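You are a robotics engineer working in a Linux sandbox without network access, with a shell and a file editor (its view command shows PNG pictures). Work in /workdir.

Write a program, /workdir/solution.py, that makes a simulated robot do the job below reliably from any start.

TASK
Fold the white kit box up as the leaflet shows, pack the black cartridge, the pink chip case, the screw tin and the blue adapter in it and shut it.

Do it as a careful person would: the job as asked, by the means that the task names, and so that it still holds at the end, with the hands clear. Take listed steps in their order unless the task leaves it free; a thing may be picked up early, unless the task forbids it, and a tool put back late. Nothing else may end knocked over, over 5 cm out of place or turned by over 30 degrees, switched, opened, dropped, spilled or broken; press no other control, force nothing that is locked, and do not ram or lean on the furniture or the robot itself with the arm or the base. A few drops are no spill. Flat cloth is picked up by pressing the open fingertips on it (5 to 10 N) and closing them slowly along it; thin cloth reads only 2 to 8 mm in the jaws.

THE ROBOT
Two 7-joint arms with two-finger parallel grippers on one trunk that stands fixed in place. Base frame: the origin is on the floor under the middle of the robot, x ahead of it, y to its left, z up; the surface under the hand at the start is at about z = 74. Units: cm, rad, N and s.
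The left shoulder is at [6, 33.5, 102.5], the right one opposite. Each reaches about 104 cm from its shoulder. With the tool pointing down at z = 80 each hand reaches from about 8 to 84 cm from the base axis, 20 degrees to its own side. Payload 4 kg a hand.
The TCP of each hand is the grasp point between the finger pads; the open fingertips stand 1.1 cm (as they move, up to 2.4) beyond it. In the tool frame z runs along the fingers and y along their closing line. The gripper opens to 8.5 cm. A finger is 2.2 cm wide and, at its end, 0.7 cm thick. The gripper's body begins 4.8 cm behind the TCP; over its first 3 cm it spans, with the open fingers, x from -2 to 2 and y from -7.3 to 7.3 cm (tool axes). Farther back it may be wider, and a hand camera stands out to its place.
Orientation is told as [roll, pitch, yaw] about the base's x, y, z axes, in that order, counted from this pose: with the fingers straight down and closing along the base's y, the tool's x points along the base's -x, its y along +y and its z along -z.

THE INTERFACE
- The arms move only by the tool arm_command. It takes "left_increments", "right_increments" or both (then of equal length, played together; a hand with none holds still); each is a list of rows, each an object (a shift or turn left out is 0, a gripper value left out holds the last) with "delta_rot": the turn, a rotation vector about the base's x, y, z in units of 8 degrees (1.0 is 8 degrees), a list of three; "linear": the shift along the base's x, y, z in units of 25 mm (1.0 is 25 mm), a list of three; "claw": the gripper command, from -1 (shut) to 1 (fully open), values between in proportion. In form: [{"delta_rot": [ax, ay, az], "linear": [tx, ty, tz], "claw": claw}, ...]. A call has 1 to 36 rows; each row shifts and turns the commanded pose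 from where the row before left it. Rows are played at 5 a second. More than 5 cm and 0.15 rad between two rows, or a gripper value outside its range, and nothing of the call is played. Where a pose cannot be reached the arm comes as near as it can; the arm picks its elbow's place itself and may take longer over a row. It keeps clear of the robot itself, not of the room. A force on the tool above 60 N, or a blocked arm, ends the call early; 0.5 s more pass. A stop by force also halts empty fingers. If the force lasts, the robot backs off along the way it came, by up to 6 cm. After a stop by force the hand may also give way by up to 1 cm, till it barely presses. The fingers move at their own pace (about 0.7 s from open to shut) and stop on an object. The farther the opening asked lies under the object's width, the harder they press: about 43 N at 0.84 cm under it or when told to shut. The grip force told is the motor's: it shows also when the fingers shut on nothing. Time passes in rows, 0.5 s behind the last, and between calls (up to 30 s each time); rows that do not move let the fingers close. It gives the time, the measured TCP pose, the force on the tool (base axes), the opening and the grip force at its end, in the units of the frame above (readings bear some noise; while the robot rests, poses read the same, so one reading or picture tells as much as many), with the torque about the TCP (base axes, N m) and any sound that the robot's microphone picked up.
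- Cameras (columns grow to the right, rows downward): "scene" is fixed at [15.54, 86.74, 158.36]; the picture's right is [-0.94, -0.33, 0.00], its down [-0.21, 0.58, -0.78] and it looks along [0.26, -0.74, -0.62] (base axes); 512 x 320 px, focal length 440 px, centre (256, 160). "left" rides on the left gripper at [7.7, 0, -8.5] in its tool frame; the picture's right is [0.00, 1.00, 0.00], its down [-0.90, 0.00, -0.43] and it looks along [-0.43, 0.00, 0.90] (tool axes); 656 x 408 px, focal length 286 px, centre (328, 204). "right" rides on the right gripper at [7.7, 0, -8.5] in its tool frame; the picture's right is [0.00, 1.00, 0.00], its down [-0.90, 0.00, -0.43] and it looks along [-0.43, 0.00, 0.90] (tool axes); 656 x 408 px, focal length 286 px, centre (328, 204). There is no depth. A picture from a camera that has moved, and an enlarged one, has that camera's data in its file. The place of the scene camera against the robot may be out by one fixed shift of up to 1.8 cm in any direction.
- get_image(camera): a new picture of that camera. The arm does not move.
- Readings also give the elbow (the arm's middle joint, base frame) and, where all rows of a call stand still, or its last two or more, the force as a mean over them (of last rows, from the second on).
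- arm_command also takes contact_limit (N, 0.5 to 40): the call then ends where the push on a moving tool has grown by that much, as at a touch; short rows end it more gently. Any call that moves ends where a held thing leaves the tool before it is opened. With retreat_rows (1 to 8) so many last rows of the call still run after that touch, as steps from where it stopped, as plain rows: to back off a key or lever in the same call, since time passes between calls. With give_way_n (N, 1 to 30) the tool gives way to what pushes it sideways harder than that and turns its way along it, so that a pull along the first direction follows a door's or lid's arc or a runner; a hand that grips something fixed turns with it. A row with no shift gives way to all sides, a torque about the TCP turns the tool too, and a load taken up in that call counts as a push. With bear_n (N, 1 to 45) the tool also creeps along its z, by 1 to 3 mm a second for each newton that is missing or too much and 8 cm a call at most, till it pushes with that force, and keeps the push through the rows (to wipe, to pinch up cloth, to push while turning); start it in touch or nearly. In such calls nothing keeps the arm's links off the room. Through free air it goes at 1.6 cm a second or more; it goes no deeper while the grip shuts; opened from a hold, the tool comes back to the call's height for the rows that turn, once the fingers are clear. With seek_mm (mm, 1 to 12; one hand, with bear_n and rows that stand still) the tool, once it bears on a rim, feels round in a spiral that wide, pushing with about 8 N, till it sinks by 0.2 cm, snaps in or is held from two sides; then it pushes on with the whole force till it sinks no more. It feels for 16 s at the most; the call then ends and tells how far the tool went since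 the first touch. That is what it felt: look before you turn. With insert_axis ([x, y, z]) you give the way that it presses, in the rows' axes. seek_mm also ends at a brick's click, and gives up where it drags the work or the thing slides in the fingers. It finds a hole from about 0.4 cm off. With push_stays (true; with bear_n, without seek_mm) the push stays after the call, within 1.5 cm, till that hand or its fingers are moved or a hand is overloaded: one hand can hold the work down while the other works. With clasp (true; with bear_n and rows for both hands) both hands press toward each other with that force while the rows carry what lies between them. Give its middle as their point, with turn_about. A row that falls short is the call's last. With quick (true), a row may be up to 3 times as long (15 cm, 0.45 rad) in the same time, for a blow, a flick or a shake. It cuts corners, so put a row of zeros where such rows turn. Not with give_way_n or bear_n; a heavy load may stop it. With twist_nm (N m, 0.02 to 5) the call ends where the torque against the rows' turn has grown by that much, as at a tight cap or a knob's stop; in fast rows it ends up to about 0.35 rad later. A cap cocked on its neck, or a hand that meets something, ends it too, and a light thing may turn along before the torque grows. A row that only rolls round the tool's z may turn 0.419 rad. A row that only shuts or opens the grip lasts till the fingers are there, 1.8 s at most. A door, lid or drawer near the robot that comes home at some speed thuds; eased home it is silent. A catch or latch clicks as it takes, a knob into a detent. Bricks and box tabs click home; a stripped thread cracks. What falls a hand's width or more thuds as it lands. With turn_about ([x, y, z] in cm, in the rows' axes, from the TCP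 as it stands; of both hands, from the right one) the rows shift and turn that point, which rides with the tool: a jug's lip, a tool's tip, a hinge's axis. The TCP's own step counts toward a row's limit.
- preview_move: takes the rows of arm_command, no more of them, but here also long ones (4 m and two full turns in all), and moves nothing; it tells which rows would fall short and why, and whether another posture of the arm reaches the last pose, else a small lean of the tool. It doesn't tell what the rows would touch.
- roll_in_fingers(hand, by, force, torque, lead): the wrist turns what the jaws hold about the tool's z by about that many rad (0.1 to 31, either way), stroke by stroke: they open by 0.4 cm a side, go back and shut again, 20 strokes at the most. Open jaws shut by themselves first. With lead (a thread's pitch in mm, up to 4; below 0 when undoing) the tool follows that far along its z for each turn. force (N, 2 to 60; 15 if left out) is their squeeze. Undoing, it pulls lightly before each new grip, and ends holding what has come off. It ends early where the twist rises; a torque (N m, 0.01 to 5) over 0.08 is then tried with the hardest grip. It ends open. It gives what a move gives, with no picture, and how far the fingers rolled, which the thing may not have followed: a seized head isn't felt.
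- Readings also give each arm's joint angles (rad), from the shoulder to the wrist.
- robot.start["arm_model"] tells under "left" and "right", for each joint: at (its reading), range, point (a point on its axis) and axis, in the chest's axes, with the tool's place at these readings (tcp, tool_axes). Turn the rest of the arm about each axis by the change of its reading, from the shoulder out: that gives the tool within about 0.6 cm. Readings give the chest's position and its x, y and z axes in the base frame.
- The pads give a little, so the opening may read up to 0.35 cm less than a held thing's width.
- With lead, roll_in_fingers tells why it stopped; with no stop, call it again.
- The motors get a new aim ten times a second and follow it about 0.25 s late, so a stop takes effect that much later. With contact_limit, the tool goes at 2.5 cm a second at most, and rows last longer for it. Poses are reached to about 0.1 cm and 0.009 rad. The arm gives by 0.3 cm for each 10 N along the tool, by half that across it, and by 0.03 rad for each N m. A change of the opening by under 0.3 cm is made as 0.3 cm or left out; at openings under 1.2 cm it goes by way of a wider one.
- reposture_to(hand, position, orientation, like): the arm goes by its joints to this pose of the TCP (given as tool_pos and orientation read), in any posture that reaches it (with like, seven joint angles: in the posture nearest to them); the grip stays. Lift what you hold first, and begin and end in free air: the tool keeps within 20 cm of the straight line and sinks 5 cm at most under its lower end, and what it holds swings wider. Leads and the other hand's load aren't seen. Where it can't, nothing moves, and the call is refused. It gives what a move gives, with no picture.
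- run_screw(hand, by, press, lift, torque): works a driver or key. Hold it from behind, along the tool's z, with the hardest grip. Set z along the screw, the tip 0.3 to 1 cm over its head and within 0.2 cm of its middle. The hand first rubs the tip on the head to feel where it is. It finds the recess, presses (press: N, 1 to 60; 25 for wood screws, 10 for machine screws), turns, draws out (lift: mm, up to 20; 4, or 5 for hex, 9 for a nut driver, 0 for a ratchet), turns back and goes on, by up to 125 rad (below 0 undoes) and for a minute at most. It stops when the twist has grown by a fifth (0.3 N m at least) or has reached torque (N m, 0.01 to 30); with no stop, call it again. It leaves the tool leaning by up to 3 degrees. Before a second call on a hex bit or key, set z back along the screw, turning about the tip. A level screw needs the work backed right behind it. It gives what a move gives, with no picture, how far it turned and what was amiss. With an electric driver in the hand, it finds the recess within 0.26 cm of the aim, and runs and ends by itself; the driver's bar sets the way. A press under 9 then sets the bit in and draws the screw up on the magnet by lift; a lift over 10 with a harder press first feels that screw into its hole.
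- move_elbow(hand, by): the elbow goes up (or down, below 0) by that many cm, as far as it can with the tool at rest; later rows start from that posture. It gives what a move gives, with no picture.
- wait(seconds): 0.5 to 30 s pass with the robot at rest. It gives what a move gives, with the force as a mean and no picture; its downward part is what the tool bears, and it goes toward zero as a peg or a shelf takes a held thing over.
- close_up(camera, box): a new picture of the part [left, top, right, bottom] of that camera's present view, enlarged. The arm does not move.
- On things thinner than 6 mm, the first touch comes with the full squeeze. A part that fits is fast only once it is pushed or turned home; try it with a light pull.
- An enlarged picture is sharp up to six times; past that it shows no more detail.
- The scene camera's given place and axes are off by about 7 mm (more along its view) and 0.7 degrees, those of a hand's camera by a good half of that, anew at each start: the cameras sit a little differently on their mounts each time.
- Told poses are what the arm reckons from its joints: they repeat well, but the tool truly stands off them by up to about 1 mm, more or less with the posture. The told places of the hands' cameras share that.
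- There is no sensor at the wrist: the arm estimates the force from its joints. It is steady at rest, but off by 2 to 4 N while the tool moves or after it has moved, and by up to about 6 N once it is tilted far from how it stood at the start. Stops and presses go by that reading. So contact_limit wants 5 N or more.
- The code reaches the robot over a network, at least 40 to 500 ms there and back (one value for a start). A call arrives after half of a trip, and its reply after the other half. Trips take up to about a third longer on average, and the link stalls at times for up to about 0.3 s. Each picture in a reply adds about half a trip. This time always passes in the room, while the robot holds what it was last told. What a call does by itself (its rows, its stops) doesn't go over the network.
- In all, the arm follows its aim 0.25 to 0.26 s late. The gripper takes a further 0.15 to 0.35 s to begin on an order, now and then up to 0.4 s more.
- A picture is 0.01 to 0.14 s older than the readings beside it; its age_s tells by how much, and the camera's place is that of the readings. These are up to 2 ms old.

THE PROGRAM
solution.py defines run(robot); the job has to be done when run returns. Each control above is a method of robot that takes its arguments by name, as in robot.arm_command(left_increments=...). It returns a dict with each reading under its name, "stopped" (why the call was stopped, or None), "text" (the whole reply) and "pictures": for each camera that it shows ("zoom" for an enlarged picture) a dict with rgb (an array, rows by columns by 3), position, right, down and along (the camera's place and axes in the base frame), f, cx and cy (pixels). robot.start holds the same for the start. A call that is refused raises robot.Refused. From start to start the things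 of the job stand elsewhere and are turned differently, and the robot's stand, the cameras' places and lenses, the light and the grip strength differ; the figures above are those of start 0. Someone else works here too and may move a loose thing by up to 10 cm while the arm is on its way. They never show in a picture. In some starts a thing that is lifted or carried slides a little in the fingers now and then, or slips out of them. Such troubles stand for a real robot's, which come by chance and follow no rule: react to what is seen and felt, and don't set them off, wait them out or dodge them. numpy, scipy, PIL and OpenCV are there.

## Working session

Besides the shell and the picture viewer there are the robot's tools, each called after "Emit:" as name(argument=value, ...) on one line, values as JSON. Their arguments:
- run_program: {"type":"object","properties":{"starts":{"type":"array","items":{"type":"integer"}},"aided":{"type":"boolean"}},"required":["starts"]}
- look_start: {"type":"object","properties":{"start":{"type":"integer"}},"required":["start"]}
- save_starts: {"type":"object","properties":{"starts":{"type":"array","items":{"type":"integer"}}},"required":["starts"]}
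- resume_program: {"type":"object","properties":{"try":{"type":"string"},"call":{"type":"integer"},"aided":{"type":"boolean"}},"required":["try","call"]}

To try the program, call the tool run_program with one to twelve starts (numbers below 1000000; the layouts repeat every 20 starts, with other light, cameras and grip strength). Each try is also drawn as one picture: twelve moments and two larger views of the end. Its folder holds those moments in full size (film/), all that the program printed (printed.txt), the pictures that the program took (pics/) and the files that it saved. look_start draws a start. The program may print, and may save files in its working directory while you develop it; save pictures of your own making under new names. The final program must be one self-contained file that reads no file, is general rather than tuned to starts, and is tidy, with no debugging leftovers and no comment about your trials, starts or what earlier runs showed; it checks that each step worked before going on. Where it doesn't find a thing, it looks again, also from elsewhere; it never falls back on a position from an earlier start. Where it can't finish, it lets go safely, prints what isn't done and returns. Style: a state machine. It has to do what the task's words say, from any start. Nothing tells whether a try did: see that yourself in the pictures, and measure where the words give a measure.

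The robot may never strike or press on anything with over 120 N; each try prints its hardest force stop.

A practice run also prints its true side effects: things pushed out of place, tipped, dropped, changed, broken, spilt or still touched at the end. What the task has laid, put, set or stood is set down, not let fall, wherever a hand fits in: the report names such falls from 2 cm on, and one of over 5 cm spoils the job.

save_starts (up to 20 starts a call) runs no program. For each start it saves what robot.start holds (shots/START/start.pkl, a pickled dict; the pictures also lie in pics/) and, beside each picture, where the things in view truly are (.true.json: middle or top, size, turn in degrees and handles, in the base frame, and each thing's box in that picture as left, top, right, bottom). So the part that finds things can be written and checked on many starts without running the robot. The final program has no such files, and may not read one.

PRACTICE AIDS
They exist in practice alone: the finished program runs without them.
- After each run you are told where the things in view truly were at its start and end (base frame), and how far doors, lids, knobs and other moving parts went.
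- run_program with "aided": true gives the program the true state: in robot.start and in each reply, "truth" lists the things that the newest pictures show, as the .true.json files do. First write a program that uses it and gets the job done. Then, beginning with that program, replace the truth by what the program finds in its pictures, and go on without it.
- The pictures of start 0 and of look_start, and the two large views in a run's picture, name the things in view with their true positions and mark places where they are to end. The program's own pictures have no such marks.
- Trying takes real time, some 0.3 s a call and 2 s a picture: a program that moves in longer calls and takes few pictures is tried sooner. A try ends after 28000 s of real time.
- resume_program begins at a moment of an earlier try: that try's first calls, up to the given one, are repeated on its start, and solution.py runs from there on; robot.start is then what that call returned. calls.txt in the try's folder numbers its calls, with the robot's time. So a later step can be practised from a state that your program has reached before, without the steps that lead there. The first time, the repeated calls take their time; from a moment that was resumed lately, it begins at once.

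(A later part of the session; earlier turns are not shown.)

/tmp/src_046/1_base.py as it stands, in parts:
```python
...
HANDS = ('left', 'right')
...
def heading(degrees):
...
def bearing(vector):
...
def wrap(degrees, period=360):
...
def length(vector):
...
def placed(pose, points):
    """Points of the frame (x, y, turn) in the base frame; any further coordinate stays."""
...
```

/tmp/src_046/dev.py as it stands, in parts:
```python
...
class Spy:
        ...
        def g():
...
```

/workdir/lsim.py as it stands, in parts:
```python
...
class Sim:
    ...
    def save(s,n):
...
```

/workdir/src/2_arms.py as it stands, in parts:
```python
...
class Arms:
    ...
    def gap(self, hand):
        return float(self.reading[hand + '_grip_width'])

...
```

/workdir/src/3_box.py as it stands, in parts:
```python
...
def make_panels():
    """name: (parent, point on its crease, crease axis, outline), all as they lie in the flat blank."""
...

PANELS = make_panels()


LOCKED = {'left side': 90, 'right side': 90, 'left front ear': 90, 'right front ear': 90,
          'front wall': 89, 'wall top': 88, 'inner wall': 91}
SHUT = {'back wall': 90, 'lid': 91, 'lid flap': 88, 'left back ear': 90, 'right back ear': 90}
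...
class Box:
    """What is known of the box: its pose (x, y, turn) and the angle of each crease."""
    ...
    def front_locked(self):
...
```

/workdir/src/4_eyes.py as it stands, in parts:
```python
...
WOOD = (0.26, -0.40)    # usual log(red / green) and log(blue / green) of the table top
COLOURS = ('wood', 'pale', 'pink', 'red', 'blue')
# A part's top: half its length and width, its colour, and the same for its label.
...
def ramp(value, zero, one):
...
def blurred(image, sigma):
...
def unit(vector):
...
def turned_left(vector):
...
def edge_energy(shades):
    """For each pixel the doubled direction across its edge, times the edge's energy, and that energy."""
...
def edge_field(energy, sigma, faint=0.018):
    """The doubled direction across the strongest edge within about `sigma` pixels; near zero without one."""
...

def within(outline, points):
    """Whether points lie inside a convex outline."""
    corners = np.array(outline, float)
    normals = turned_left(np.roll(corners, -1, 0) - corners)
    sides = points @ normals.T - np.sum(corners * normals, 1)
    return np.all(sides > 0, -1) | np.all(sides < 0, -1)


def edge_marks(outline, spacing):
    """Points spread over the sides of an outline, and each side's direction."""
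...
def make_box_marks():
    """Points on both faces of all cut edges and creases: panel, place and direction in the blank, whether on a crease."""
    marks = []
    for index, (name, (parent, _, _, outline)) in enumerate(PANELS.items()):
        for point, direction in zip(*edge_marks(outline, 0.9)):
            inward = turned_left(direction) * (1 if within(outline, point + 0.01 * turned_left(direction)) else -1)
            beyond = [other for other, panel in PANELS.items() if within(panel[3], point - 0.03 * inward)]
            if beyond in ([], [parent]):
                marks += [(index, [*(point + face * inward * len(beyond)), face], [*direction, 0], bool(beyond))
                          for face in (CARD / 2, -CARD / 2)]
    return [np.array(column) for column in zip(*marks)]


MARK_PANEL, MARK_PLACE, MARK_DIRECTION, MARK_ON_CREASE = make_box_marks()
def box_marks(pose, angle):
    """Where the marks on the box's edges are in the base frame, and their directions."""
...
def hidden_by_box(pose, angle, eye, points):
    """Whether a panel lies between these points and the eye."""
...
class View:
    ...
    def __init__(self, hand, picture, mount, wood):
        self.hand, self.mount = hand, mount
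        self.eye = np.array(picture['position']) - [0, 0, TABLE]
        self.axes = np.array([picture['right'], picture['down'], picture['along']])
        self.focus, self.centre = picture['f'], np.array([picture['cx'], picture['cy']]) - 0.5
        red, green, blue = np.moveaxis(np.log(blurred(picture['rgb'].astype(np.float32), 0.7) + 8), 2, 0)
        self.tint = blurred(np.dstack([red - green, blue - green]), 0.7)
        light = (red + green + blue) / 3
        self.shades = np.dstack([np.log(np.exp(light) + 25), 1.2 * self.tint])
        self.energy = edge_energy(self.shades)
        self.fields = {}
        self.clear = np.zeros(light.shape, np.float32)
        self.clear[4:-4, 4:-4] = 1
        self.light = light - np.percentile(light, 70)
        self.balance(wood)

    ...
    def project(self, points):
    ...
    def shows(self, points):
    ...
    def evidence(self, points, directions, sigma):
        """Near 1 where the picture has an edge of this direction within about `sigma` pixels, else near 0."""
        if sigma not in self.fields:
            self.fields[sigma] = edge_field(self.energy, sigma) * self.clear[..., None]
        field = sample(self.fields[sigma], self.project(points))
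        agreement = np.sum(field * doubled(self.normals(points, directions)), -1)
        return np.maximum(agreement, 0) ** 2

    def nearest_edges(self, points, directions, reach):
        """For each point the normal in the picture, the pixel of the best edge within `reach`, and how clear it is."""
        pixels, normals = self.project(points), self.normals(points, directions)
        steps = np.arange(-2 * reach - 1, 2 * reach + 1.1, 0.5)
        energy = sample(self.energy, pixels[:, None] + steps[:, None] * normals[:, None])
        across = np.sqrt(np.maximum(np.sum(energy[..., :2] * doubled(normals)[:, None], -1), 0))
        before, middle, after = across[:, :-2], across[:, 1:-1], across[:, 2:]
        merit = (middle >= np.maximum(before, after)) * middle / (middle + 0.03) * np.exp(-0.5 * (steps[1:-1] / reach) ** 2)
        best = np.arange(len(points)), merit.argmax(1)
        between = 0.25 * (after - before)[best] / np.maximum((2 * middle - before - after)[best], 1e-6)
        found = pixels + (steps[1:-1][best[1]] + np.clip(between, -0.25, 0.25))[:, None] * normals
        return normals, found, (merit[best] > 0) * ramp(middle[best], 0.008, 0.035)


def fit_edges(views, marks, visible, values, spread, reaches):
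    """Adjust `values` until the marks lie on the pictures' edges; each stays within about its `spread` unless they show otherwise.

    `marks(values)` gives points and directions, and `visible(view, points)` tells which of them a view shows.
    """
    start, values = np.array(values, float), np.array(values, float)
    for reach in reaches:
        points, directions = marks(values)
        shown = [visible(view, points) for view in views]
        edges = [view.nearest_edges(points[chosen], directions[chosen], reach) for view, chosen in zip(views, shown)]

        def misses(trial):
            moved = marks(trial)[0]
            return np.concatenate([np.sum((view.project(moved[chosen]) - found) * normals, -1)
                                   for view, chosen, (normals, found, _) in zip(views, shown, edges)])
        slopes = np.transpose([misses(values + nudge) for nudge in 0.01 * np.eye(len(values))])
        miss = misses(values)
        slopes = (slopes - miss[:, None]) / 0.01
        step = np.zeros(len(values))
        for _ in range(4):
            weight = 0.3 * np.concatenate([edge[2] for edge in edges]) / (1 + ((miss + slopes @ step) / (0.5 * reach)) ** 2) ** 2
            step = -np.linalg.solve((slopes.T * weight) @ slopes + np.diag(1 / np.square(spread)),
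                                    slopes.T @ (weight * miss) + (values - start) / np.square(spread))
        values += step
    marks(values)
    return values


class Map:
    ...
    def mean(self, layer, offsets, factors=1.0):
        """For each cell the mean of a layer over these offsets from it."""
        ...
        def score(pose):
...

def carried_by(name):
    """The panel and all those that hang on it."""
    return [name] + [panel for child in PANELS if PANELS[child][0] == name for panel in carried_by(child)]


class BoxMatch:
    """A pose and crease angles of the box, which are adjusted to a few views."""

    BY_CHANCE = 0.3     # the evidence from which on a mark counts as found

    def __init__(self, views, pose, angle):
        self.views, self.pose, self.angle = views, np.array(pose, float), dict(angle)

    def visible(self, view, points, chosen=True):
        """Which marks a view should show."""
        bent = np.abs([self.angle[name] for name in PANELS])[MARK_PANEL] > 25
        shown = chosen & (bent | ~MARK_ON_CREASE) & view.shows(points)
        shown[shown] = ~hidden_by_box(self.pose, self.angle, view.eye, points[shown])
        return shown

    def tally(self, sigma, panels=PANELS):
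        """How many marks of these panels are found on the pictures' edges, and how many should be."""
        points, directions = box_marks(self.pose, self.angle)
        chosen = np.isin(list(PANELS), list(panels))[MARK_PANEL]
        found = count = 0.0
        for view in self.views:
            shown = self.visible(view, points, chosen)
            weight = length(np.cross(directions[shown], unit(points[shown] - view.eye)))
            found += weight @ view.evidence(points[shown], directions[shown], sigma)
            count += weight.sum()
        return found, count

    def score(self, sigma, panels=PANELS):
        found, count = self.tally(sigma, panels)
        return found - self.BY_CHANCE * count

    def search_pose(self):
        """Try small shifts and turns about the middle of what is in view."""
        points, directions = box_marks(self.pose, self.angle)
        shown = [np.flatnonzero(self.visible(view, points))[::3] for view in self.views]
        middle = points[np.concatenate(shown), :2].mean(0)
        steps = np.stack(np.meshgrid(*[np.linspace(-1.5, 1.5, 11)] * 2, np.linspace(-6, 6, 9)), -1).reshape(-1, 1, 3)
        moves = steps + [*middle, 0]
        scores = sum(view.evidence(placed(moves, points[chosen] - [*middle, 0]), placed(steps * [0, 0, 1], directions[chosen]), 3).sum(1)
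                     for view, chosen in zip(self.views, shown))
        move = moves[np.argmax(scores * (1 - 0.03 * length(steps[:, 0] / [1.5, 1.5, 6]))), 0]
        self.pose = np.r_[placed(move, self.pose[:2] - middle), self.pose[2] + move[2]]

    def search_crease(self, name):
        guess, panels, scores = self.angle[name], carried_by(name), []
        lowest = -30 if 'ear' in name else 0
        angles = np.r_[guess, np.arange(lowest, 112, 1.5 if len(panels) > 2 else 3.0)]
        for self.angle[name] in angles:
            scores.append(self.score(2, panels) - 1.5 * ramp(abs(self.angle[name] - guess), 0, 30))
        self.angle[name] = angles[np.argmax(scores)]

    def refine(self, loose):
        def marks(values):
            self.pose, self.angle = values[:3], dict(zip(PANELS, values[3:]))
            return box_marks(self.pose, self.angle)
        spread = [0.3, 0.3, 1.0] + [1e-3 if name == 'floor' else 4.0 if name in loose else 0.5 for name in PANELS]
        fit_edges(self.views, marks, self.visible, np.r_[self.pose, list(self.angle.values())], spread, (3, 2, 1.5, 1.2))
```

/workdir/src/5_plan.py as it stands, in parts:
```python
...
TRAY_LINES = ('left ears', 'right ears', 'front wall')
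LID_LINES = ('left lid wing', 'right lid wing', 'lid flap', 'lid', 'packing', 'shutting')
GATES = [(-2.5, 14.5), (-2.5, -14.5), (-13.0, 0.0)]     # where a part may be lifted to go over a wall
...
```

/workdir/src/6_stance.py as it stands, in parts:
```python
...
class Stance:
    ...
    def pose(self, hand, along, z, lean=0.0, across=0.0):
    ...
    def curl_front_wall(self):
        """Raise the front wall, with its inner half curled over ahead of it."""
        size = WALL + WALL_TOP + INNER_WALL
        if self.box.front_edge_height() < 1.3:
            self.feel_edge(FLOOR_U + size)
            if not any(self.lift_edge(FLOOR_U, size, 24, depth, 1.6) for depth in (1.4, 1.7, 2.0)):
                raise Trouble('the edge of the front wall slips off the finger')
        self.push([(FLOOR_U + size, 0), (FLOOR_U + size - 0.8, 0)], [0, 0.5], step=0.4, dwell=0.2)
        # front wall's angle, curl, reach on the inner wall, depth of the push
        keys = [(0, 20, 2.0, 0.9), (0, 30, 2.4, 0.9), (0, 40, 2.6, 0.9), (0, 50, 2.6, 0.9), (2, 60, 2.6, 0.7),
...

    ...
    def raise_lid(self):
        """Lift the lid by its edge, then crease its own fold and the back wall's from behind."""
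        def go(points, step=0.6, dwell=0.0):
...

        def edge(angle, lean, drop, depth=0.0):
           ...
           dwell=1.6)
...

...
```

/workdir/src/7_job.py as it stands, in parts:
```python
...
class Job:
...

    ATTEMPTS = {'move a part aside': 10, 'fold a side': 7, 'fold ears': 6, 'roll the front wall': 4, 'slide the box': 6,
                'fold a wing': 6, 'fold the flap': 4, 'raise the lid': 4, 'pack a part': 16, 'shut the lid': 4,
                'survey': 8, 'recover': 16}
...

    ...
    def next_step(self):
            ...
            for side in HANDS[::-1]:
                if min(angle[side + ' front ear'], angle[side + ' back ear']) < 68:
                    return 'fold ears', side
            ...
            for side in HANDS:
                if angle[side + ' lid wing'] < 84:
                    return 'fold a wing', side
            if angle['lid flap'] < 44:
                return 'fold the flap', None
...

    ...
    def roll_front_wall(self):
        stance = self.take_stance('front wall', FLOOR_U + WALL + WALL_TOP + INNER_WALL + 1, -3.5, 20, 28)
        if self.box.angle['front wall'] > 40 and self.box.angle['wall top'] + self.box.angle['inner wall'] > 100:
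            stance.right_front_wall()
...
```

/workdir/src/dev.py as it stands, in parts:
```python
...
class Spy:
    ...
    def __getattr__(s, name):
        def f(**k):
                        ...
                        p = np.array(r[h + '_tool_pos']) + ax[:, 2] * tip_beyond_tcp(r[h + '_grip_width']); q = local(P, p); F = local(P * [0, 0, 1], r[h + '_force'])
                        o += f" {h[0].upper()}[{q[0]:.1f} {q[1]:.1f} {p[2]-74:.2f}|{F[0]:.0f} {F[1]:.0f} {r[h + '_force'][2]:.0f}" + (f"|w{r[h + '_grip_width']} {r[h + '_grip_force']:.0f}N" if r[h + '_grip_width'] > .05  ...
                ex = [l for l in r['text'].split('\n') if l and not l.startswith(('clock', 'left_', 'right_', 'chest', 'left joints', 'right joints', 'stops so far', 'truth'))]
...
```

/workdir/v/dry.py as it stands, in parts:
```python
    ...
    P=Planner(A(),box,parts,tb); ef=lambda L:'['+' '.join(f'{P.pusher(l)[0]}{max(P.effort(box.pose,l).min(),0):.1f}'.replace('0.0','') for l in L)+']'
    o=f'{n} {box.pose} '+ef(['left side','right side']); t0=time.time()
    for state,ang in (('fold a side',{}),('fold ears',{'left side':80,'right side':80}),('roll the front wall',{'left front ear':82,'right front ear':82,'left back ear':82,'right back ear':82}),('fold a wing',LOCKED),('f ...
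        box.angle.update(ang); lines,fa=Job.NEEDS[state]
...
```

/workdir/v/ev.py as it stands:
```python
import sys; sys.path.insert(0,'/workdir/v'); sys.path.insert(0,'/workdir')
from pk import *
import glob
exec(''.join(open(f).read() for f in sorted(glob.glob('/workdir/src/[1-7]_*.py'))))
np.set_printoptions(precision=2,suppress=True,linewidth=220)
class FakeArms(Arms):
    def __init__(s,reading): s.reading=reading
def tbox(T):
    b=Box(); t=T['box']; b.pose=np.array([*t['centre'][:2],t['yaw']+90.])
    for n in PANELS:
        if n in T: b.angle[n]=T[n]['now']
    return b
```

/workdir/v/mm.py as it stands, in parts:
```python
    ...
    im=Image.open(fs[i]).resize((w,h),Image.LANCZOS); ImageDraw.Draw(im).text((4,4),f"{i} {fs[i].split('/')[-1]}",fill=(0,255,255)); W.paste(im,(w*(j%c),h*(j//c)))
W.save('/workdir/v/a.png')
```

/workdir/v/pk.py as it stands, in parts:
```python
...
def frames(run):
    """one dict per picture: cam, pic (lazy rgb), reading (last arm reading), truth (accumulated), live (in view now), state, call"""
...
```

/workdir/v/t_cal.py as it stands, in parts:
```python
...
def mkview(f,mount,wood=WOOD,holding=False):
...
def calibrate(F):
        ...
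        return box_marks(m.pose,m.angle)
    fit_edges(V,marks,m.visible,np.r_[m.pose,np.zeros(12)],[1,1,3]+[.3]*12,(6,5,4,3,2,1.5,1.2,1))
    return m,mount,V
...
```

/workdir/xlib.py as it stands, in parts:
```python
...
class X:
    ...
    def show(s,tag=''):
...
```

```bash
cd /workdir && cat > v/t_look.py <<'E'
__name__='x'; exec(open('/workdir/v/t_cal.py').read())
import re
AB = {'left side':'SL','right side':'SR','left front ear':'fl','right front ear':'fr','left back ear':'bl','right back ear':'br','front wall':'F','wall top':'T','inner wall':'I','back wall':'B','lid':'L','left lid wing':'wl','right lid wing':'wr','lid flap':'fp'}
def looks(run):
    """(frames, state, subject, index in state, is last)"""
    F=frames(run); heads=[(int(m[3]),m[1]) for m in re.finditer(r'^== ((.*)) #(\d+) t=',open(f'/workdir/runs/{run}/log.txt').read(),re.M)]
    G=[]
    for f in F:
        if f['cam']=='scene' or not f['state'] or f['state']=='survey': continue
        k=max(i for i,(c,_) in enumerate(heads) if c<f['call'])
        if G and G[-1][0][-1]['call']==f['call']-1 and G[-1][1]==k: G[-1][0].append(f)
        else: G.append([[f],k])
    out=[]
    for j,(fs,k) in enumerate(G):
        st=fs[0]['state']; out.append((fs,st,heads[k][1][len(st)+1:],sum(g[1]==k for g in G[:j]),j==len(G)-1 or G[j+1][1]!=k))
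    return F,out
def expect(st,sub,n,last,box):
    if st=='slide the box' and last: box.pose=np.array(sub.strip('[]').split(),float); return {}
    if st=='shut the lid':
        if n==2: box.angle.update({'back wall': 90, 'lid': 72,'left back ear':90,'right back ear':90})
        if n==3 and not last: return {'lid': 83, 'lid flap': 95}
        return SHUT if last else {}
    if st=='recover': return dict(box.angle)
    if not last: return {}
    return {'fold a side':{sub+' side':82},'fold ears':{sub + ' side': 80, sub + ' front ear': 82, sub + ' back ear': 82},'roll the front wall':LOCKED,
      'fold a wing':{sub+' lid wing':94},'fold the flap':{'lid flap':52},'raise the lid':{'back wall': 47, 'lid': 36}}.get(st,{})
def draw(ms,name='/workdir/v/a.png',files=None,cols=2):
    ims=[]
    for m,fs in ms:
        P,D=box_marks(m.pose,m.angle)
        for v,f in zip(m.views,fs):
            im=pic(f)['rgb'].copy(); s=m.visible(v,P); e=v.evidence(P[s],D[s],1.5)
            for q,w in zip(v.project(P[s]),e): cv2.circle(im,tuple(np.round(q*8).astype(int)),10,(0,255,0) if w>.3 else (255,0,255),-1,cv2.LINE_AA,3)
            cv2.putText(im,str(f['i']),(5,20),0,.6,(0,255,255),2); ims.append(im)
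    while len(ims)%cols: ims.append(ims[0]*0)
    Image.fromarray(np.vstack([np.hstack(ims[i:i+cols]) for i in range(0,len(ims),cols)])).save(name)
def replay(run,verbose=0,keep=()):
    F,G=looks(run); m,mount,V=calibrate(F); e=Eyes.__new__(Eyes); box=e.box=Box(); box.pose=m.pose; e.parts={}; worst=np.zeros(3); kept=[]; low=1; T=0
    for fs,st,sub,n,last in G:
        hold=lambda f: f['reading'][f['cam']+'_grip_force']>10 and f['reading'][f['cam']+'_grip_width']>2
        V=[mkview(f,mount,holding=hold(f)) for f in fs]; t=time.time()
        ex=expect(st,sub,n,last,box); m=e.match_box(V,ex); T=max(T,time.time()-t)
        fo,c=m.tally(1.5)
        if c>25: box.pose,box.angle=m.pose,m.angle
        b=tbox(fs[-1]['truth']); live=fs[-1]['live']
        inside=[t for t in fs[-1]['live'].values() if t['name'].endswith(' inside')]
        err=np.r_[box.pose[:2]-b.pose[:2],wrap(box.pose[2]-b.pose[2])] if any('box' in f['live'] for f in fs) else np.zeros(3)
        live={k:t for f in fs for k,t in f['live'].items()}
        bad=' '.join(f"{AB[k]}{box.angle[k]:.0f}/{live[k]['now']:.0f}" for k in AB if k in live and abs(box.angle[k]-live[k]['now'])>(4 if k in ex else 8))
        if verbose>1 or verbose and (bad or np.any(np.abs(err)>[.3,.3,1.3]) or fo<.55*c): print(' ',fs[0]['i'],''.join(f['cam'][0] for f in fs),st[:12],sub[:5],n,err,f'{fo/max(c,1):.2f}/{c:.0f}',bad)
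        worst=np.maximum(worst,np.abs(err)); low=min(low,fo/c) if c>25 else low
        if fs[0]['i'] in keep: kept.append((m,fs))
    print(run,'worst',worst,'low',round(low,2),'slowest',round(T,1))
    if kept: draw(kept,cols=3)
if len(sys.argv)>1:
    for r in sys.argv[2].split(','): replay(r if '_' in r else '051_start'+r,int(sys.argv[1]),[int(a) for a in sys.argv[3:]])
E
cat >> src/4_eyes.py <<'E'


class Eyes:
    def match_box(self, views, expected):
        """The best match from two guesses: the creases are as they were, or as they are expected to be."""
        box = self.box
        matches = [BoxMatch(views, box.pose, {**box.angle, **change}) for change in [expected] + [{}] * bool(expected)]
        for match in matches:
            match.search_pose()
            match.refine(expected)
            for name in 2 * [name for name in PANELS if name in expected and name != 'floor']:
                match.search_crease(name)
            match.refine(expected)
        return max(matches, key=lambda match: match.score(1.5))
E
python3 v/t_look.py 2 10
```

```text
  12 lr fold a side left 0 [-0.06 -0.08 -0.02] 0.88/351 
  14 l fold a side left 1 [-0.12 -0.04 -0.3 ] 0.84/76 
  15 lr fold a side left 2 [-0.02 -0.1   0.12] 0.73/305 
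  17 lr fold a side right 0 [ 0.04 -0.02 -0.07] 0.76/387 
  19 r fold a side right 1 [ 0.06 -0.   -0.1 ] 0.89/86 
  20 lr fold a side right 2 [-0.09 -0.02  0.3 ] 0.70/310 fr-0/-10 br-0/-10
  22 lr fold ears right 0 [-0.06 -0.04  0.34] 0.62/389 fr-0/-10 br-0/-10
  24 r fold ears right 1 [-0.3  -0.26  0.22] 0.50/128 fr-0/-10 br-0/-10
  25 lr fold ears right 2 [ 0.02 -0.12  0.32] 0.73/409 SR72/79
  27 lr fold ears left 0 [-0.02 -0.14  0.39] 0.64/423 
  29 l fold ears left 1 [-0.05  0.2   0.56] 0.57/133 
  30 lr fold ears left 2 [-0.07 -0.12  0.38] 0.70/407 
  32 lr roll the fro None 0 [-0.03 -0.08  0.44] 0.67/242 
  34 l roll the fro None 1 [-0.03 -0.08  0.44] 0.86/16 
  35 lr roll the fro None 2 [ 0.01 -0.02 -0.58] 0.60/337 fl98/90 fr95/90 T69/87
  37 lr slide the bo [ 37. 0 [-0.07 -0.03 -0.16] 0.59/357 fl98/90 T69/87
  39 lr slide the bo [ 37. 1 [-0.05 -0.    0.12] 0.60/343 fl98/90 T69/86
  41 lr fold a wing left 0 [-0.06 -0.14  0.2 ] 0.72/366 
  43 l fold a wing left 1 [-0.06 -0.14  0.2 ] 0.82/15 
  44 lr fold a wing left 2 [-0.06 -0.16  0.33] 0.73/331 
  46 lr fold a wing left 0 [-0.07 -0.13  0.19] 0.73/365 
  48 l fold a wing left 1 [-0.07 -0.13  0.19] 0.81/15 
  49 lr fold a wing left 2 [-0.01 -0.2   0.15] 0.73/333 
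  51 lr fold a wing left 0 [-0.   -0.11 -0.03] 0.72/364 
  53 l fold a wing left 1 [-0.   -0.11 -0.03] 0.81/14 
  54 lr fold a wing left 2 [-0.08 -0.18  0.01] 0.70/339 wl98/93
  56 lr fold a wing right 0 [-0.05 -0.08 -0.29] 0.70/410 
  58 r fold a wing right 1 [ 0.42  0.15 -1.84] 0.81/35 
  59 lr fold a wing right 2 [ 0.01 -0.05  0.15] 0.68/430 wr63/95
  61 lr fold the fla None 0 [ 0.02 -0.01  0.1 ] 0.52/267 wr63/95
  63 r fold the fla None 1 [ 0.02 -0.01  0.1 ] 0.85/21 wr63/95
  64 lr fold the fla None 2 [-0.24  0.15 -0.02] 0.51/247 wr63/95
  66 lr raise the li None 0 [-0.03 -0.03  0.06] 0.58/243 fl98/90 T69/86 wr63/95
  68 lr raise the li None 1 [-0.07 -0.09  0.25] 0.74/144 fl98/90 T69/87 wr63/95
  70 l pack a part black 0 [-0.07 -0.09  0.25] 0.00/0 fl98/90 wr63/95
  71 l pack a part black 1 [-0.07 -0.09  0.25] 0.00/0 fl98/90 wr63/95
  72 l pack a part black 2 [-0.29 -0.03 -1.38] 0.49/49 fl98/90 T69/87
  73 l pack a part black 3 [ 0.05  0.03 -0.08] 0.54/159 fl98/90 T69/87
  74 l pack a part black 4 [-0.1   0.08  0.54] 0.62/281 fl98/90 T69/87 wr63/95
  75 l pack a part pink  0 [ 0.12 -0.35  1.11] 0.63/36 fl98/90 wr63/95
  76 l pack a part pink  1 [ 0.12 -0.35  1.11] 0.00/0 fl98/90 wr63/95
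  77 l pack a part pink  2 [-0.1  -0.07 -0.21] 0.63/50 fl98/90 T69/87
  78 l pack a part pink  3 [-0.12  0.24 -0.44] 0.49/136 T69/87 wr63/95
  79 l pack a part pink  4 [ 0.14 -0.1   0.47] 0.57/317 T69/87 wr63/95
  80 r pack a part screw 0 [ 0.14 -0.1   0.47] 0.22/3 wr63/95
  81 r pack a part screw 1 [ 0.14 -0.1   0.47] 0.00/0 wr63/95
  82 r pack a part screw 2 [ 0.1  -0.12  0.54] 0.54/47 fl98/90 T69/87 wr63/95
  83 r pack a part screw 3 [-0.14 -0.08  0.46] 0.53/115 fl98/90 T69/87
  84 r pack a part screw 4 [0.05 0.27 0.4 ] 0.48/320 T69/87 wr63/95
  85 r pack a part blue  0 [0.17 0.09 0.78] 0.54/65 wr63/95
  86 r pack a part blue  1 [0.17 0.09 0.78] 0.45/22 wr63/95
  87 r pack a part blue  2 [-0.17  0.27  2.18] 0.48/51 fl98/90 T69/87 wr63/95
  88 r pack a part blue  3 [0.1  0.11 0.26] 0.56/163 fl98/90 T69/87 wr63/95
  89 r pack a part blue  4 [-0.01 -0.03  0.29] 0.67/302 T69/87 wr63/95
  90 lr shut the lid None 0 [ 0.02 -0.03  0.13] 0.65/265 fl98/90 T69/87 wr63/95
  92 l shut the lid None 1 [-0.07 -0.01  0.72] 0.57/98 T69/87 wr63/95
  93 l shut the lid None 2 [ 0.33 -0.18 -2.15] 0.59/41 T69/87 wr63/95
  94 lr shut the lid None 3 [-0.07 -0.01  0.57] 0.63/167 T69/87 fp27/93
  96 lr shut the lid None 4 [-0.1  -0.03  0.52] 0.74/309 bl83/89 br82/89 T69/87 fp66/87
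051_start10 worst [0.42 0.35 2.18] low 0.48 slowest 5.2<string>:788: RuntimeWarning: Mean of empty slice.
numpy/_core/_methods.py:136: RuntimeWarning: invalid value encountered in divide
  ret = um.true_divide(
```

```bash
cd /workdir && python3 v/t_look.py 0 10 35 59 64 2>/dev/null
```

```text
051_start10 worst [0.42 0.35 2.18] low 0.48 slowest 5.3
```

View /workdir/v/a.png

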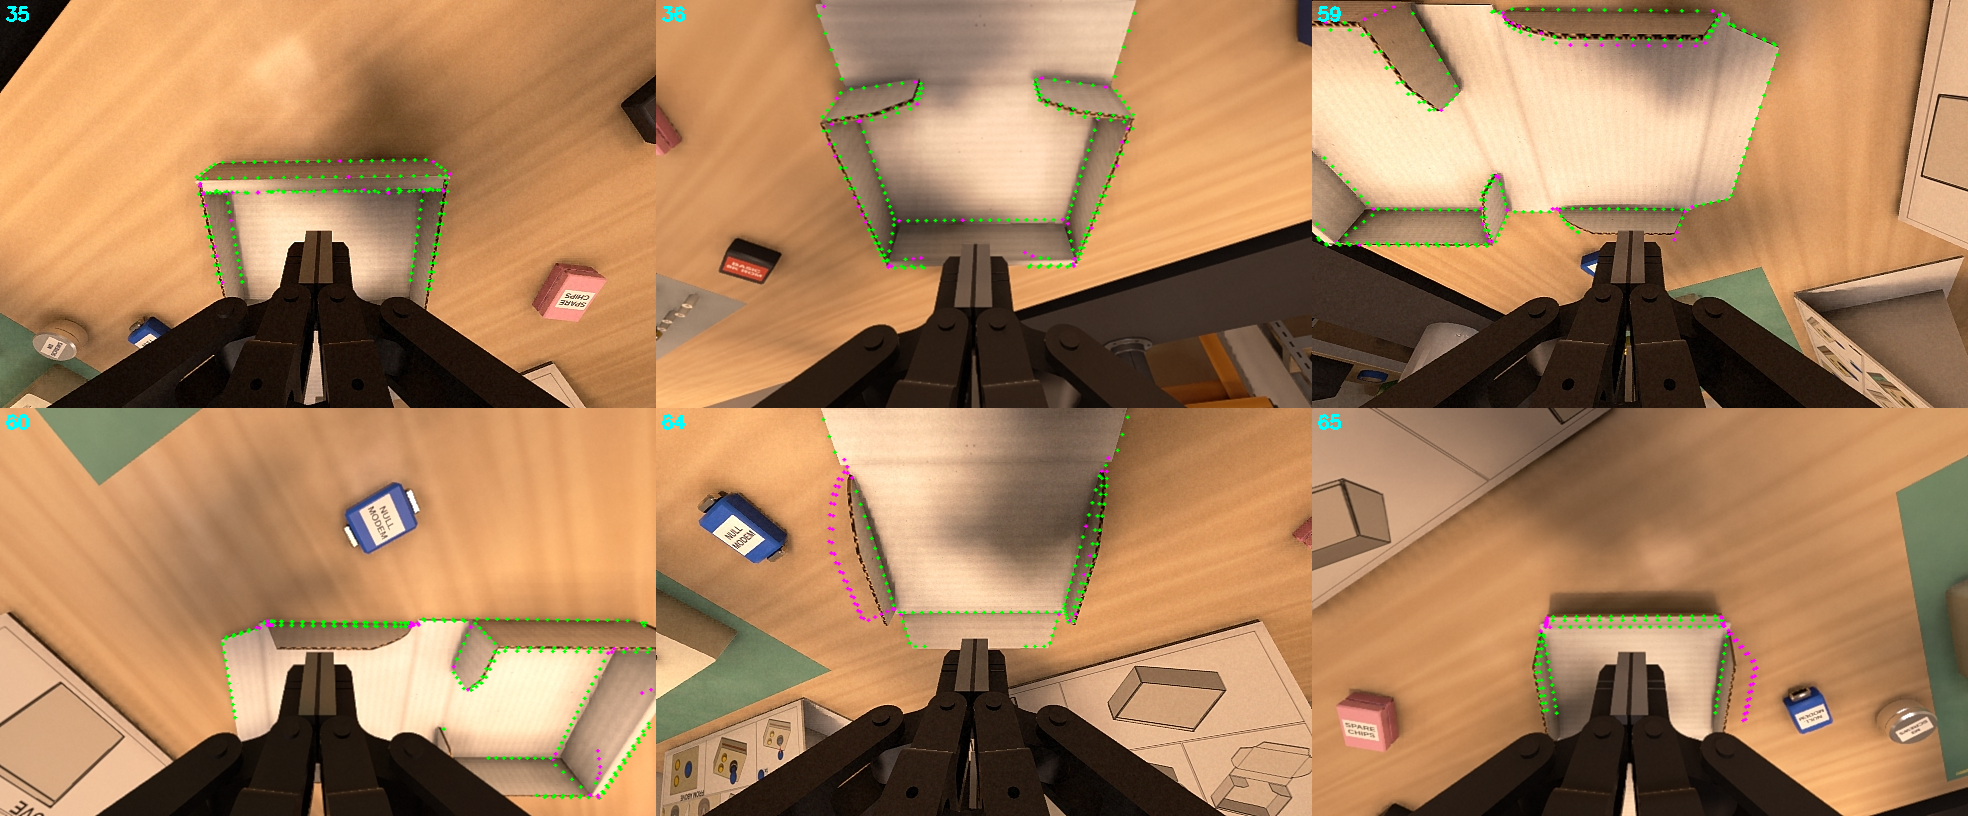

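```bash
cd /workdir && python3 - <<'E'
p='/workdir/src/4_eyes.py'; s=open(p).read()
s=s[:s.index("def carried_by(name):")]
s=s.replace("        return np.maximum(agreement, 0) ** 2\n","        return ramp(agreement, 0.15, 0.7)\n")
s=s.replace("def fit_edges(views, marks, visible, values, spread, reaches):","def fit_edges(views, marks, visible, values, spread, reaches, trust):")
s=s.replace("weight = 0.3 * np.concatenate([edge[2]","weight = trust * np.concatenate([edge[2]")
s=s.replace('''    def nearest_edges(self''','''    def shares(self, points, directions):
        """A weight for each mark such that a piece of an edge in the picture counts once, however many marks lie on it."""
        pixels = self.project(points).astype(np.float32)
        spans = self.project(points + MARK_SPACING * directions).astype(np.float32) - pixels
        size, along = length(spans), unit(spans)
        offsets = [axes @ pixels.T - np.sum(axes * pixels, 1)[:, None] for axes in (along, turned_left(along))]
        overlap = ramp(np.abs(offsets[0]), size[:, None] + 0.1, 0) * ramp(np.abs(offsets[1]), 5, 1.5) * (along @ along.T) ** 4
        return length(np.cross(directions, unit(points - self.eye))) / np.maximum(overlap.sum(1), 1)

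    def nearest_edges(self''')
s=s.replace("edge_marks(outline, 0.9)","edge_marks(outline, MARK_SPACING)")
s=s.replace("COLOURS = ('wood'","MARK_SPACING = 0.9      # of the marks along the box's edges\nCOLOURS = ('wood'")
s+='''class BoxMatch:
    """A pose and crease angles of the box, which are adjusted to a few views."""

    BY_CHANCE = 0.35    # the evidence from which on a mark counts as found

    def __init__(self, views, pose, angle):
        self.views, self.pose, self.angle = views, np.array(pose, float), dict(angle)

    def visible(self, view, points):
        """Which marks a view should show."""
        bent = np.abs([self.angle[name] for name in PANELS])[MARK_PANEL] > 25
        shown = (bent | ~MARK_ON_CREASE) & view.shows(points)
        shown[shown] = ~hidden_by_box(self.pose, self.angle, view.eye, points[shown])
        return shown

    def tally(self, sigma=1.5):
        """How many marks are found on the pictures' edges, and how many should be."""
        points, directions = box_marks(self.pose, self.angle)
        found = count = 0.0
        for view in self.views:
            shown = self.visible(view, points)
            shares = view.shares(points[shown], directions[shown])
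            found += shares @ view.evidence(points[shown], directions[shown], sigma)
            count += shares.sum()
        return found, count

    def score(self, sigma=1.5):
        found, count = self.tally(sigma)
        return found - self.BY_CHANCE * count

    def search_pose(self):
        """Try small shifts and turns about the middle of what is in view."""
        points, directions = box_marks(self.pose, self.angle)
        shown = [np.flatnonzero(self.visible(view, points))[::3] for view in self.views]
        if sum(map(len, shown)):
            middle = np.r_[points[np.concatenate(shown), :2].mean(0), 0]
            steps = np.stack(np.meshgrid(*[np.linspace(-1.5, 1.5, 11)] * 2, np.linspace(-6, 6, 9)), -1).reshape(-1, 1, 3)
            scores = sum(view.evidence(placed(steps + middle, points[chosen] - middle),
                                       placed(steps * [0, 0, 1], directions[chosen]), 3).sum(1)
                         for view, chosen in zip(self.views, shown))
            step = steps[np.argmax(scores * (1 - 0.05 * length(steps[:, 0] / [1.5, 1.5, 6]))), 0]
            self.pose = placed(step + middle, self.pose - middle) + [0, 0, step[2]]

    def search_crease(self, name):
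        guess, scores = self.angle[name], []
        angles = np.r_[guess, np.arange(-30 * ('ear' in name), 112, 1.5 if name in ('back wall', 'lid') else 3.5)]
        for self.angle[name] in angles:
            scores.append(self.score(2) - 2 * ramp(abs(self.angle[name] - guess), 0, 30))
        self.angle[name] = angles[np.argmax(scores)]

    def refine(self, creases):
        def marks(values):
            self.pose = values[:3]
            self.angle.update(zip(creases, values[3:]))
            return box_marks(self.pose, self.angle)
        fit_edges(self.views, marks, self.visible, np.r_[self.pose, [self.angle[name] for name in creases]],
                  [0.25, 0.25, 0.8] + [3.0] * len(creases), (3, 2, 1.5, 1.2), 0.05)


class Eyes:
    def match_box(self, views, expected):
        """The best match from two guesses: the creases are as they are expected to be, or as they were."""
        box, creases = self.box, [name for name in CREASES if name in expected]
        guesses = [({**box.angle, **expected}, False), ({**box.angle, **expected}, True)] + [(box.angle, True)] * bool(expected)
        matches = []
        for angle, moved in guesses:
            match = BoxMatch(views, box.pose, angle)
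            if moved:
                match.search_pose()
            match.refine(creases)
            for name in creases * moved:
                match.search_crease(name)
            match.refine(creases)
            matches.append((match.score() - 3 * moved, match))
        return max(matches, key=lambda pair: pair[0])[1]
'''
open(p,'w').write(s)
p='/workdir/src/3_box.py'; s=open(p).read()
s=s.replace("PANELS = make_panels()\n\n\n","PANELS = make_panels()\nCREASES = list(PANELS)[1:]\n")
open(p,'w').write(s)
E
sed -i 's/(6,5,4,3,2,1.5,1.2,1))/(6,5,4,3,2,1.5,1.2,1),0.3)/' v/t_cal.py
python3 - <<'E'
p='/workdir/v/t_look.py'; s=open(p).read()
s=s.replace("{sub+' side':82}","{sub+' side':82,sub+' front ear':-10,sub+' back ear':-10}")
s=s.replace("        if c>25: box.pose,box.angle=m.pose,m.angle\n","        if c>15: box.pose,box.angle=m.pose,m.angle\n        shown=dict(box.angle)\n        if box.front_locked(): box.angle.update(LOCKED)\n")
s=s.replace("""{box.angle[k]:.0f}/{live[k]['now']:.0f}" for k in AB if k in live and abs(box.angle[k]-live[k]['now'])>(4 if k in ex else 8))""","""{shown[k]:.0f}/{live[k]['now']:.0f}" for k in AB if k in live and k in ex and abs(shown[k]-live[k]['now'])>5)""")
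s=s.replace("fo<.55*c","c>15 and fo<.55*c").replace("if c>25 else low","if c>15 else low")
open(p,'w').write(s)
E
(python3 v/t_look.py 1 10,1,5 > /tmp/a.txt 2>&1 &  python3 v/t_look.py 1 7,9,11 > /tmp/b.txt 2>&1; wait); cat /tmp/a.txt /tmp/b.txt
```

```text
  64 lr fold the fla None 2 [-0.3  -0.12  0.52] 0.91/178 
  68 lr raise the li None 1 [-0.49  0.3   0.3 ] 0.77/121 L28/34
  70 l pack a part black 0 [-0.49  0.3   0.3 ] 0.00/0 
  71 l pack a part black 1 [-0.49  0.3   0.3 ] 0.00/0 
  72 l pack a part black 2 [-0.02  0.09  1.86] 0.70/34 
  73 l pack a part black 3 [-0.07  0.09  1.83] 0.83/114 
  74 l pack a part black 4 [-0.16  0.08  1.53] 0.88/175 
  75 l pack a part pink  0 [-0.31 -0.11  0.01] 0.89/26 
  76 l pack a part pink  1 [-0.31 -0.11  0.01] 0.00/0 
  92 l shut the lid None 1 [ 0.09 -0.09  1.71] 0.86/78 
  93 l shut the lid None 2 [0.21 0.12 3.24] 0.82/40 
  94 lr shut the lid None 3 [-0.08 -0.02  0.23] 0.90/147 fp70/93
051_start10 worst [0.49 0.3  3.24] low 0.7 slowest 5.4
  35 lr roll the fro None 2 [0.06 0.2  0.3 ] 0.90/253 fr96/90 I77/92
  52 lr fold a wing left 2 [ 0.13 -0.17  0.53] 0.90/260 wl56/93
051_start1 worst [0.26 0.3  0.69] low 0.73 slowest 5.3
  38 lr roll the fro None 2 [ 0.13 -0.01 -0.18] 0.90/271 fl68/90 fr96/90
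  64 lr recover black 0 [ 0.05 -0.06  0.36] 0.93/193 F77/89 T67/88 wl88/94
  89 l shut the lid None 2 [-0.14  0.33  0.97] 0.62/53 
  90 lr shut the lid None 3 [-0.24  0.09  0.84] 0.72/154 fp63/94
051_start5 worst [0.24 0.33 0.97] low 0.62 slowest 11.8
  41 lr slide the bo [ 47. 0 [ -6.01  20.48 -56.05] 0.07/215 
  43 lr recover [ 47. 0 [-1.27  2.94 -1.46] 0.56/221 bl75/81 br75/80 T28/86 B108/-0
  45 lr slide the bo [  55 0 [-1.6   3.26 -1.54] 0.42/96 
  52 lr fold a wing left 2 [-0.01  0.13  0.72] 0.57/135 wl94/4
  62 lr fold a wing right 2 [0.07 0.05 0.35] 0.61/133 wr94/0
  72 lr fold the fla None 2 [ 0.01  0.06 -0.4 ] 0.02/1 fp0/51
  78 l pack a part black 0 [-0.13 -0.3  -0.49] 0.67/44 
  79 l pack a part black 1 [-0.13 -0.3  -0.49] 1.00/6 
  80 l pack a part black 2 [-0.13 -0.3  -0.49] 1.00/6 
  81 l pack a part black 3 [-0.13 -0.33 -0.51] 0.71/117 
  93 r pack a part screw 2 [ 0.16 -0.02 -0.56] 0.51/41 
  96 lr recover blue  0 [ 0.05 -0.01 -0.44] 0.88/15 fp0/50
  98 lr recover blue  0 [ 0.05 -0.01 -0.44] 0.85/15 fp0/50
  102 l pack a part blue  2 [ 0.05  0.03 -0.43] 0.55/45 
  108 l shut the lid None 2 [-0.   -0.29 -1.98] 0.79/51 
  109 lr shut the lid None 3 [-0.06 -0.19 -1.82] 0.80/129 
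  111 lr shut the lid None 4 [-0.07 -0.25 -1.76] 0.83/228 B96/89 fp66/87
051_start7 worst [ 6.01 20.48 56.05] low 0.07 slowest 11.0
  71 l move a part  pink  2 [ 0.34 -0.02  0.28] 0.81/112 
  72 r pack a part pink  0 [ 0.32 -0.04  0.22] 0.80/56 
  73 r pack a part pink  1 [ 0.34 -0.04  0.23] 0.75/25 
  93 lr shut the lid None 3 [ 0.09 -0.05 -0.42] 0.92/135 fp59/93
  95 lr shut the lid None 4 [-0.12  0.02 -0.21] 0.84/211 fp60/86
051_start9 worst [0.34 0.26 0.74] low 0.72 slowest 6.8
  47 lr fold a wing left 2 [ 0.04 -0.04  0.06] 0.94/236 wl14/8
  92 lr shut the lid None 3 [0.09 0.1  0.19] 0.90/146 fp70/93
051_start11 worst [0.18 0.17 1.13] low 0.81 slowest 5.7
```

```bash
cd /workdir && (python3 v/t_look.py 0 1 52 2>/dev/null; cp v/a.png /tmp/p1.png; python3 v/t_look.py 0 10 68 72 73 93 2>/dev/null;  python3 -c "
from PIL import Image
a=Image.open('/tmp/p1.png'); b=Image.open('/workdir/v/a.png'); b.paste(a.crop((0,0,656,408)),(1312,408)); 
W=Image.new('RGB',(1968,1224)); W.paste(b,(0,0)); W.paste(a.crop((656,0,1312,408)),(0,816)); W.save('/workdir/v/a.png')")
```

```text
051_start1 worst [0.26 0.3  0.69] low 0.73 slowest 5.5
051_start10 worst [0.49 0.3  3.24] low 0.7 slowest 5.5
```

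View /workdir/v/a.png

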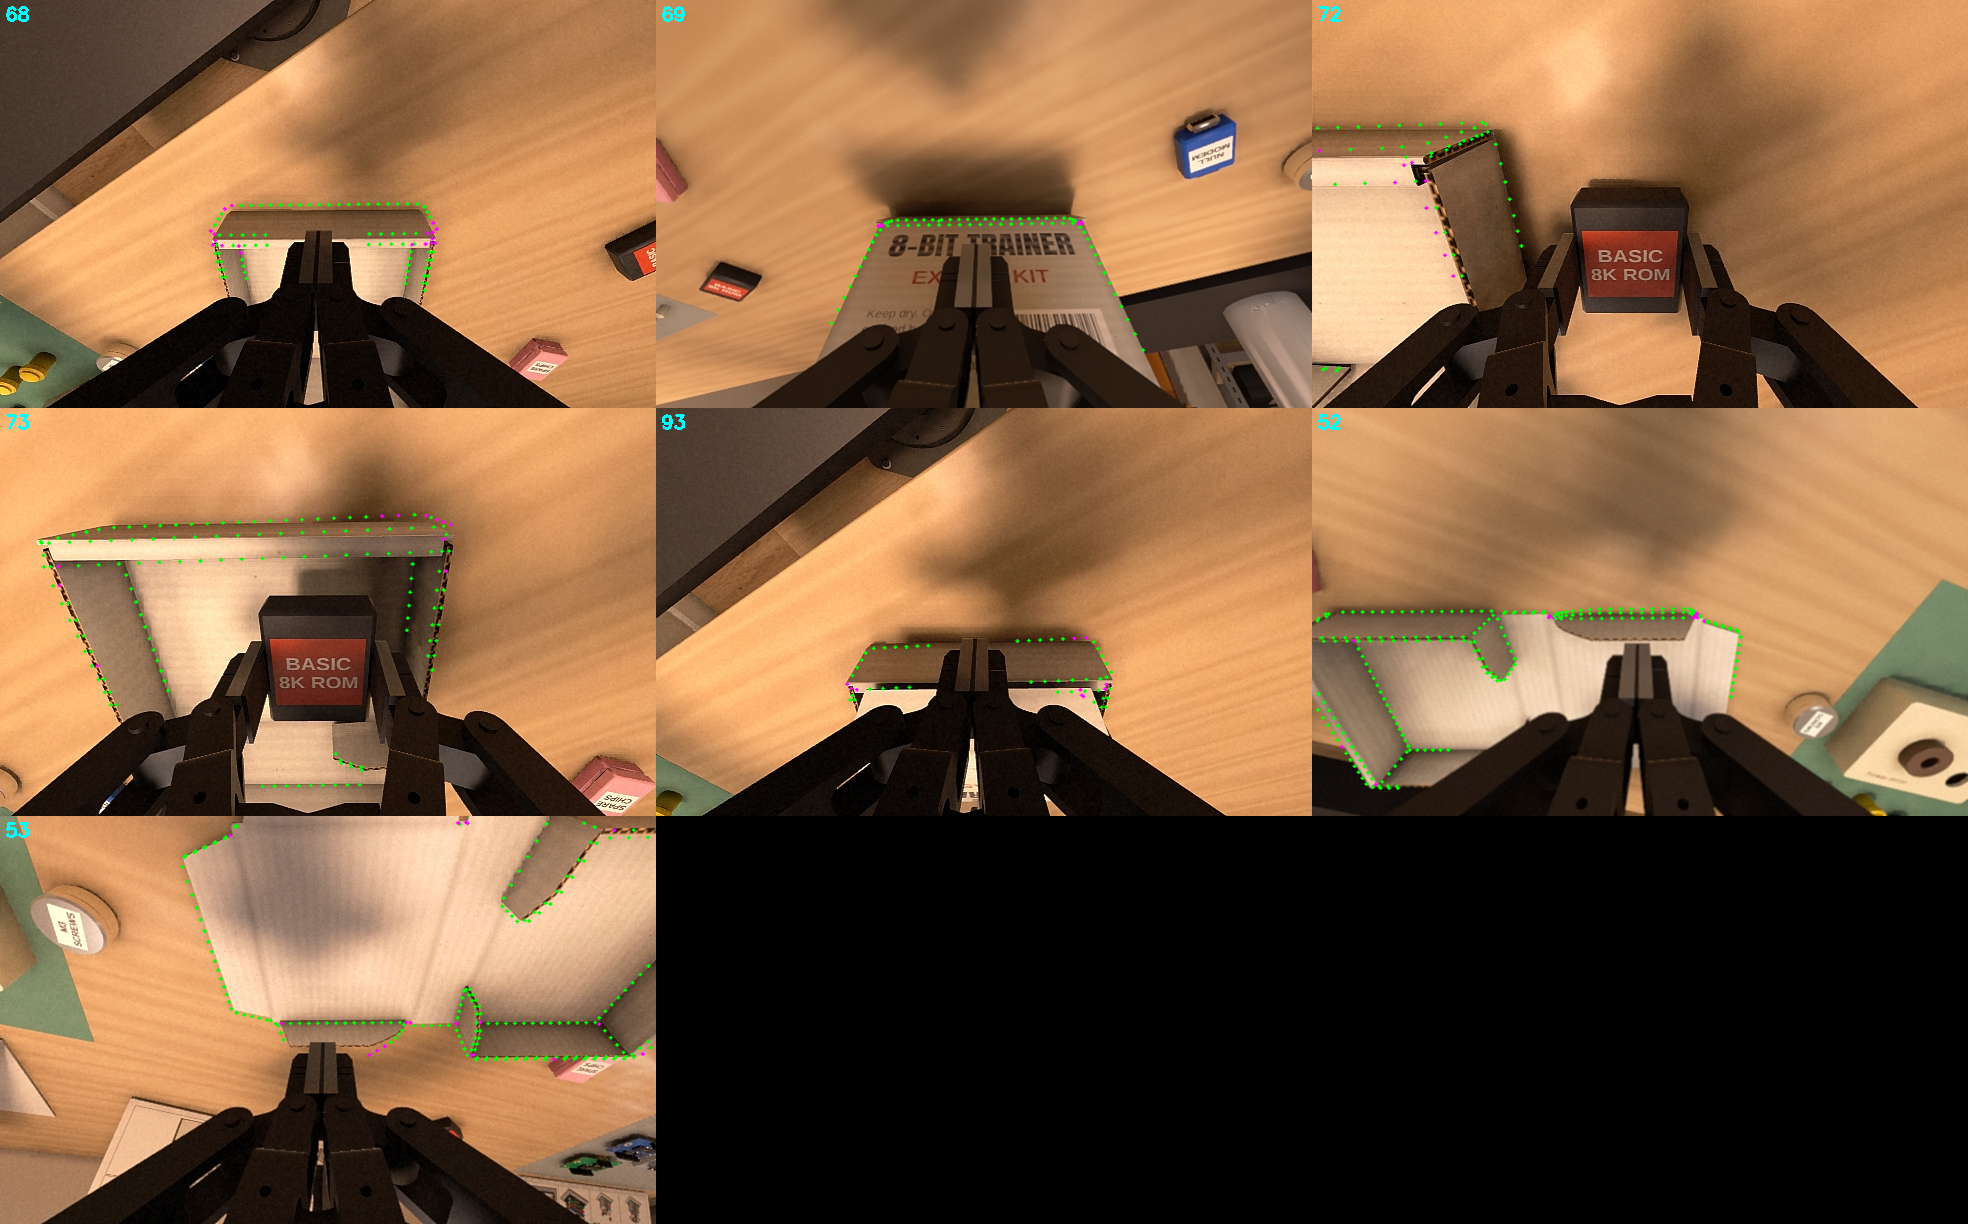

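```bash
cd /workdir && python3 - <<'E'
p='/workdir/src/4_eyes.py'; s=open(p).read()
s=s.replace('''def within(outline, points):''','''def thin_edges(energy):
    """The doubled direction across the sharp edges, on lines one pixel wide; less for faint edges."""
    across = np.sqrt(length(energy[..., :2]))
    slopes = 2000 * across[..., None] * heading(bearing(energy) / 2)
    lines = cv2.Canny(*np.moveaxis(slopes.astype(np.int16), 2, 0), 15, 25, L2gradient=True) > 0
    return unit(energy[..., :2]) * (lines * ramp(across - 0.8 * blurred(across, 2.5), 0.004, 0.016))[..., None]


def within(outline, points):''')
s=s.replace("        self.energy = edge_energy(self.shades)\n","        self.energy = blurred(edge_energy(self.shades), 0.6)\n        self.lines = thin_edges(self.energy)\n")
s=s.replace("self.fields[sigma] = edge_field(self.energy, sigma) * self.clear[..., None]","self.fields[sigma] = blurred(self.lines * self.clear[..., None], sigma) * 2.5 * sigma")
s=s.replace("return ramp(agreement, 0.15, 0.7)","return np.clip(agreement, 0, 1)")
s=s.replace("BY_CHANCE = 0.35","BY_CHANCE = 0.2 ")
open(p,'w').write(s)
E
cat > v/t_e.py <<'E'
__name__='x'; exec(open('/workdir/v/t_cal.py').read())
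ims=[]
for r,i in (('051_start10',68),('051_start10',72),('051_start10',73),('051_start1',52),('051_start1',53),('051_start7',94),('051_start10',36),('051_start5',90),('051_start8',30)):
    v=mkview(frames(r)[i],{h:np.zeros(6) for h in HANDS}); ims.append((255*(1-length(v.lines)*v.clear)*(.8+.2*v.clear)).astype(np.uint8))
Image.fromarray(np.vstack([np.hstack(ims[i:i+3]) for i in (0,3,6)])).save('/workdir/v/a.png')
E
python3 v/t_e.py
```

```text
(no output)
```

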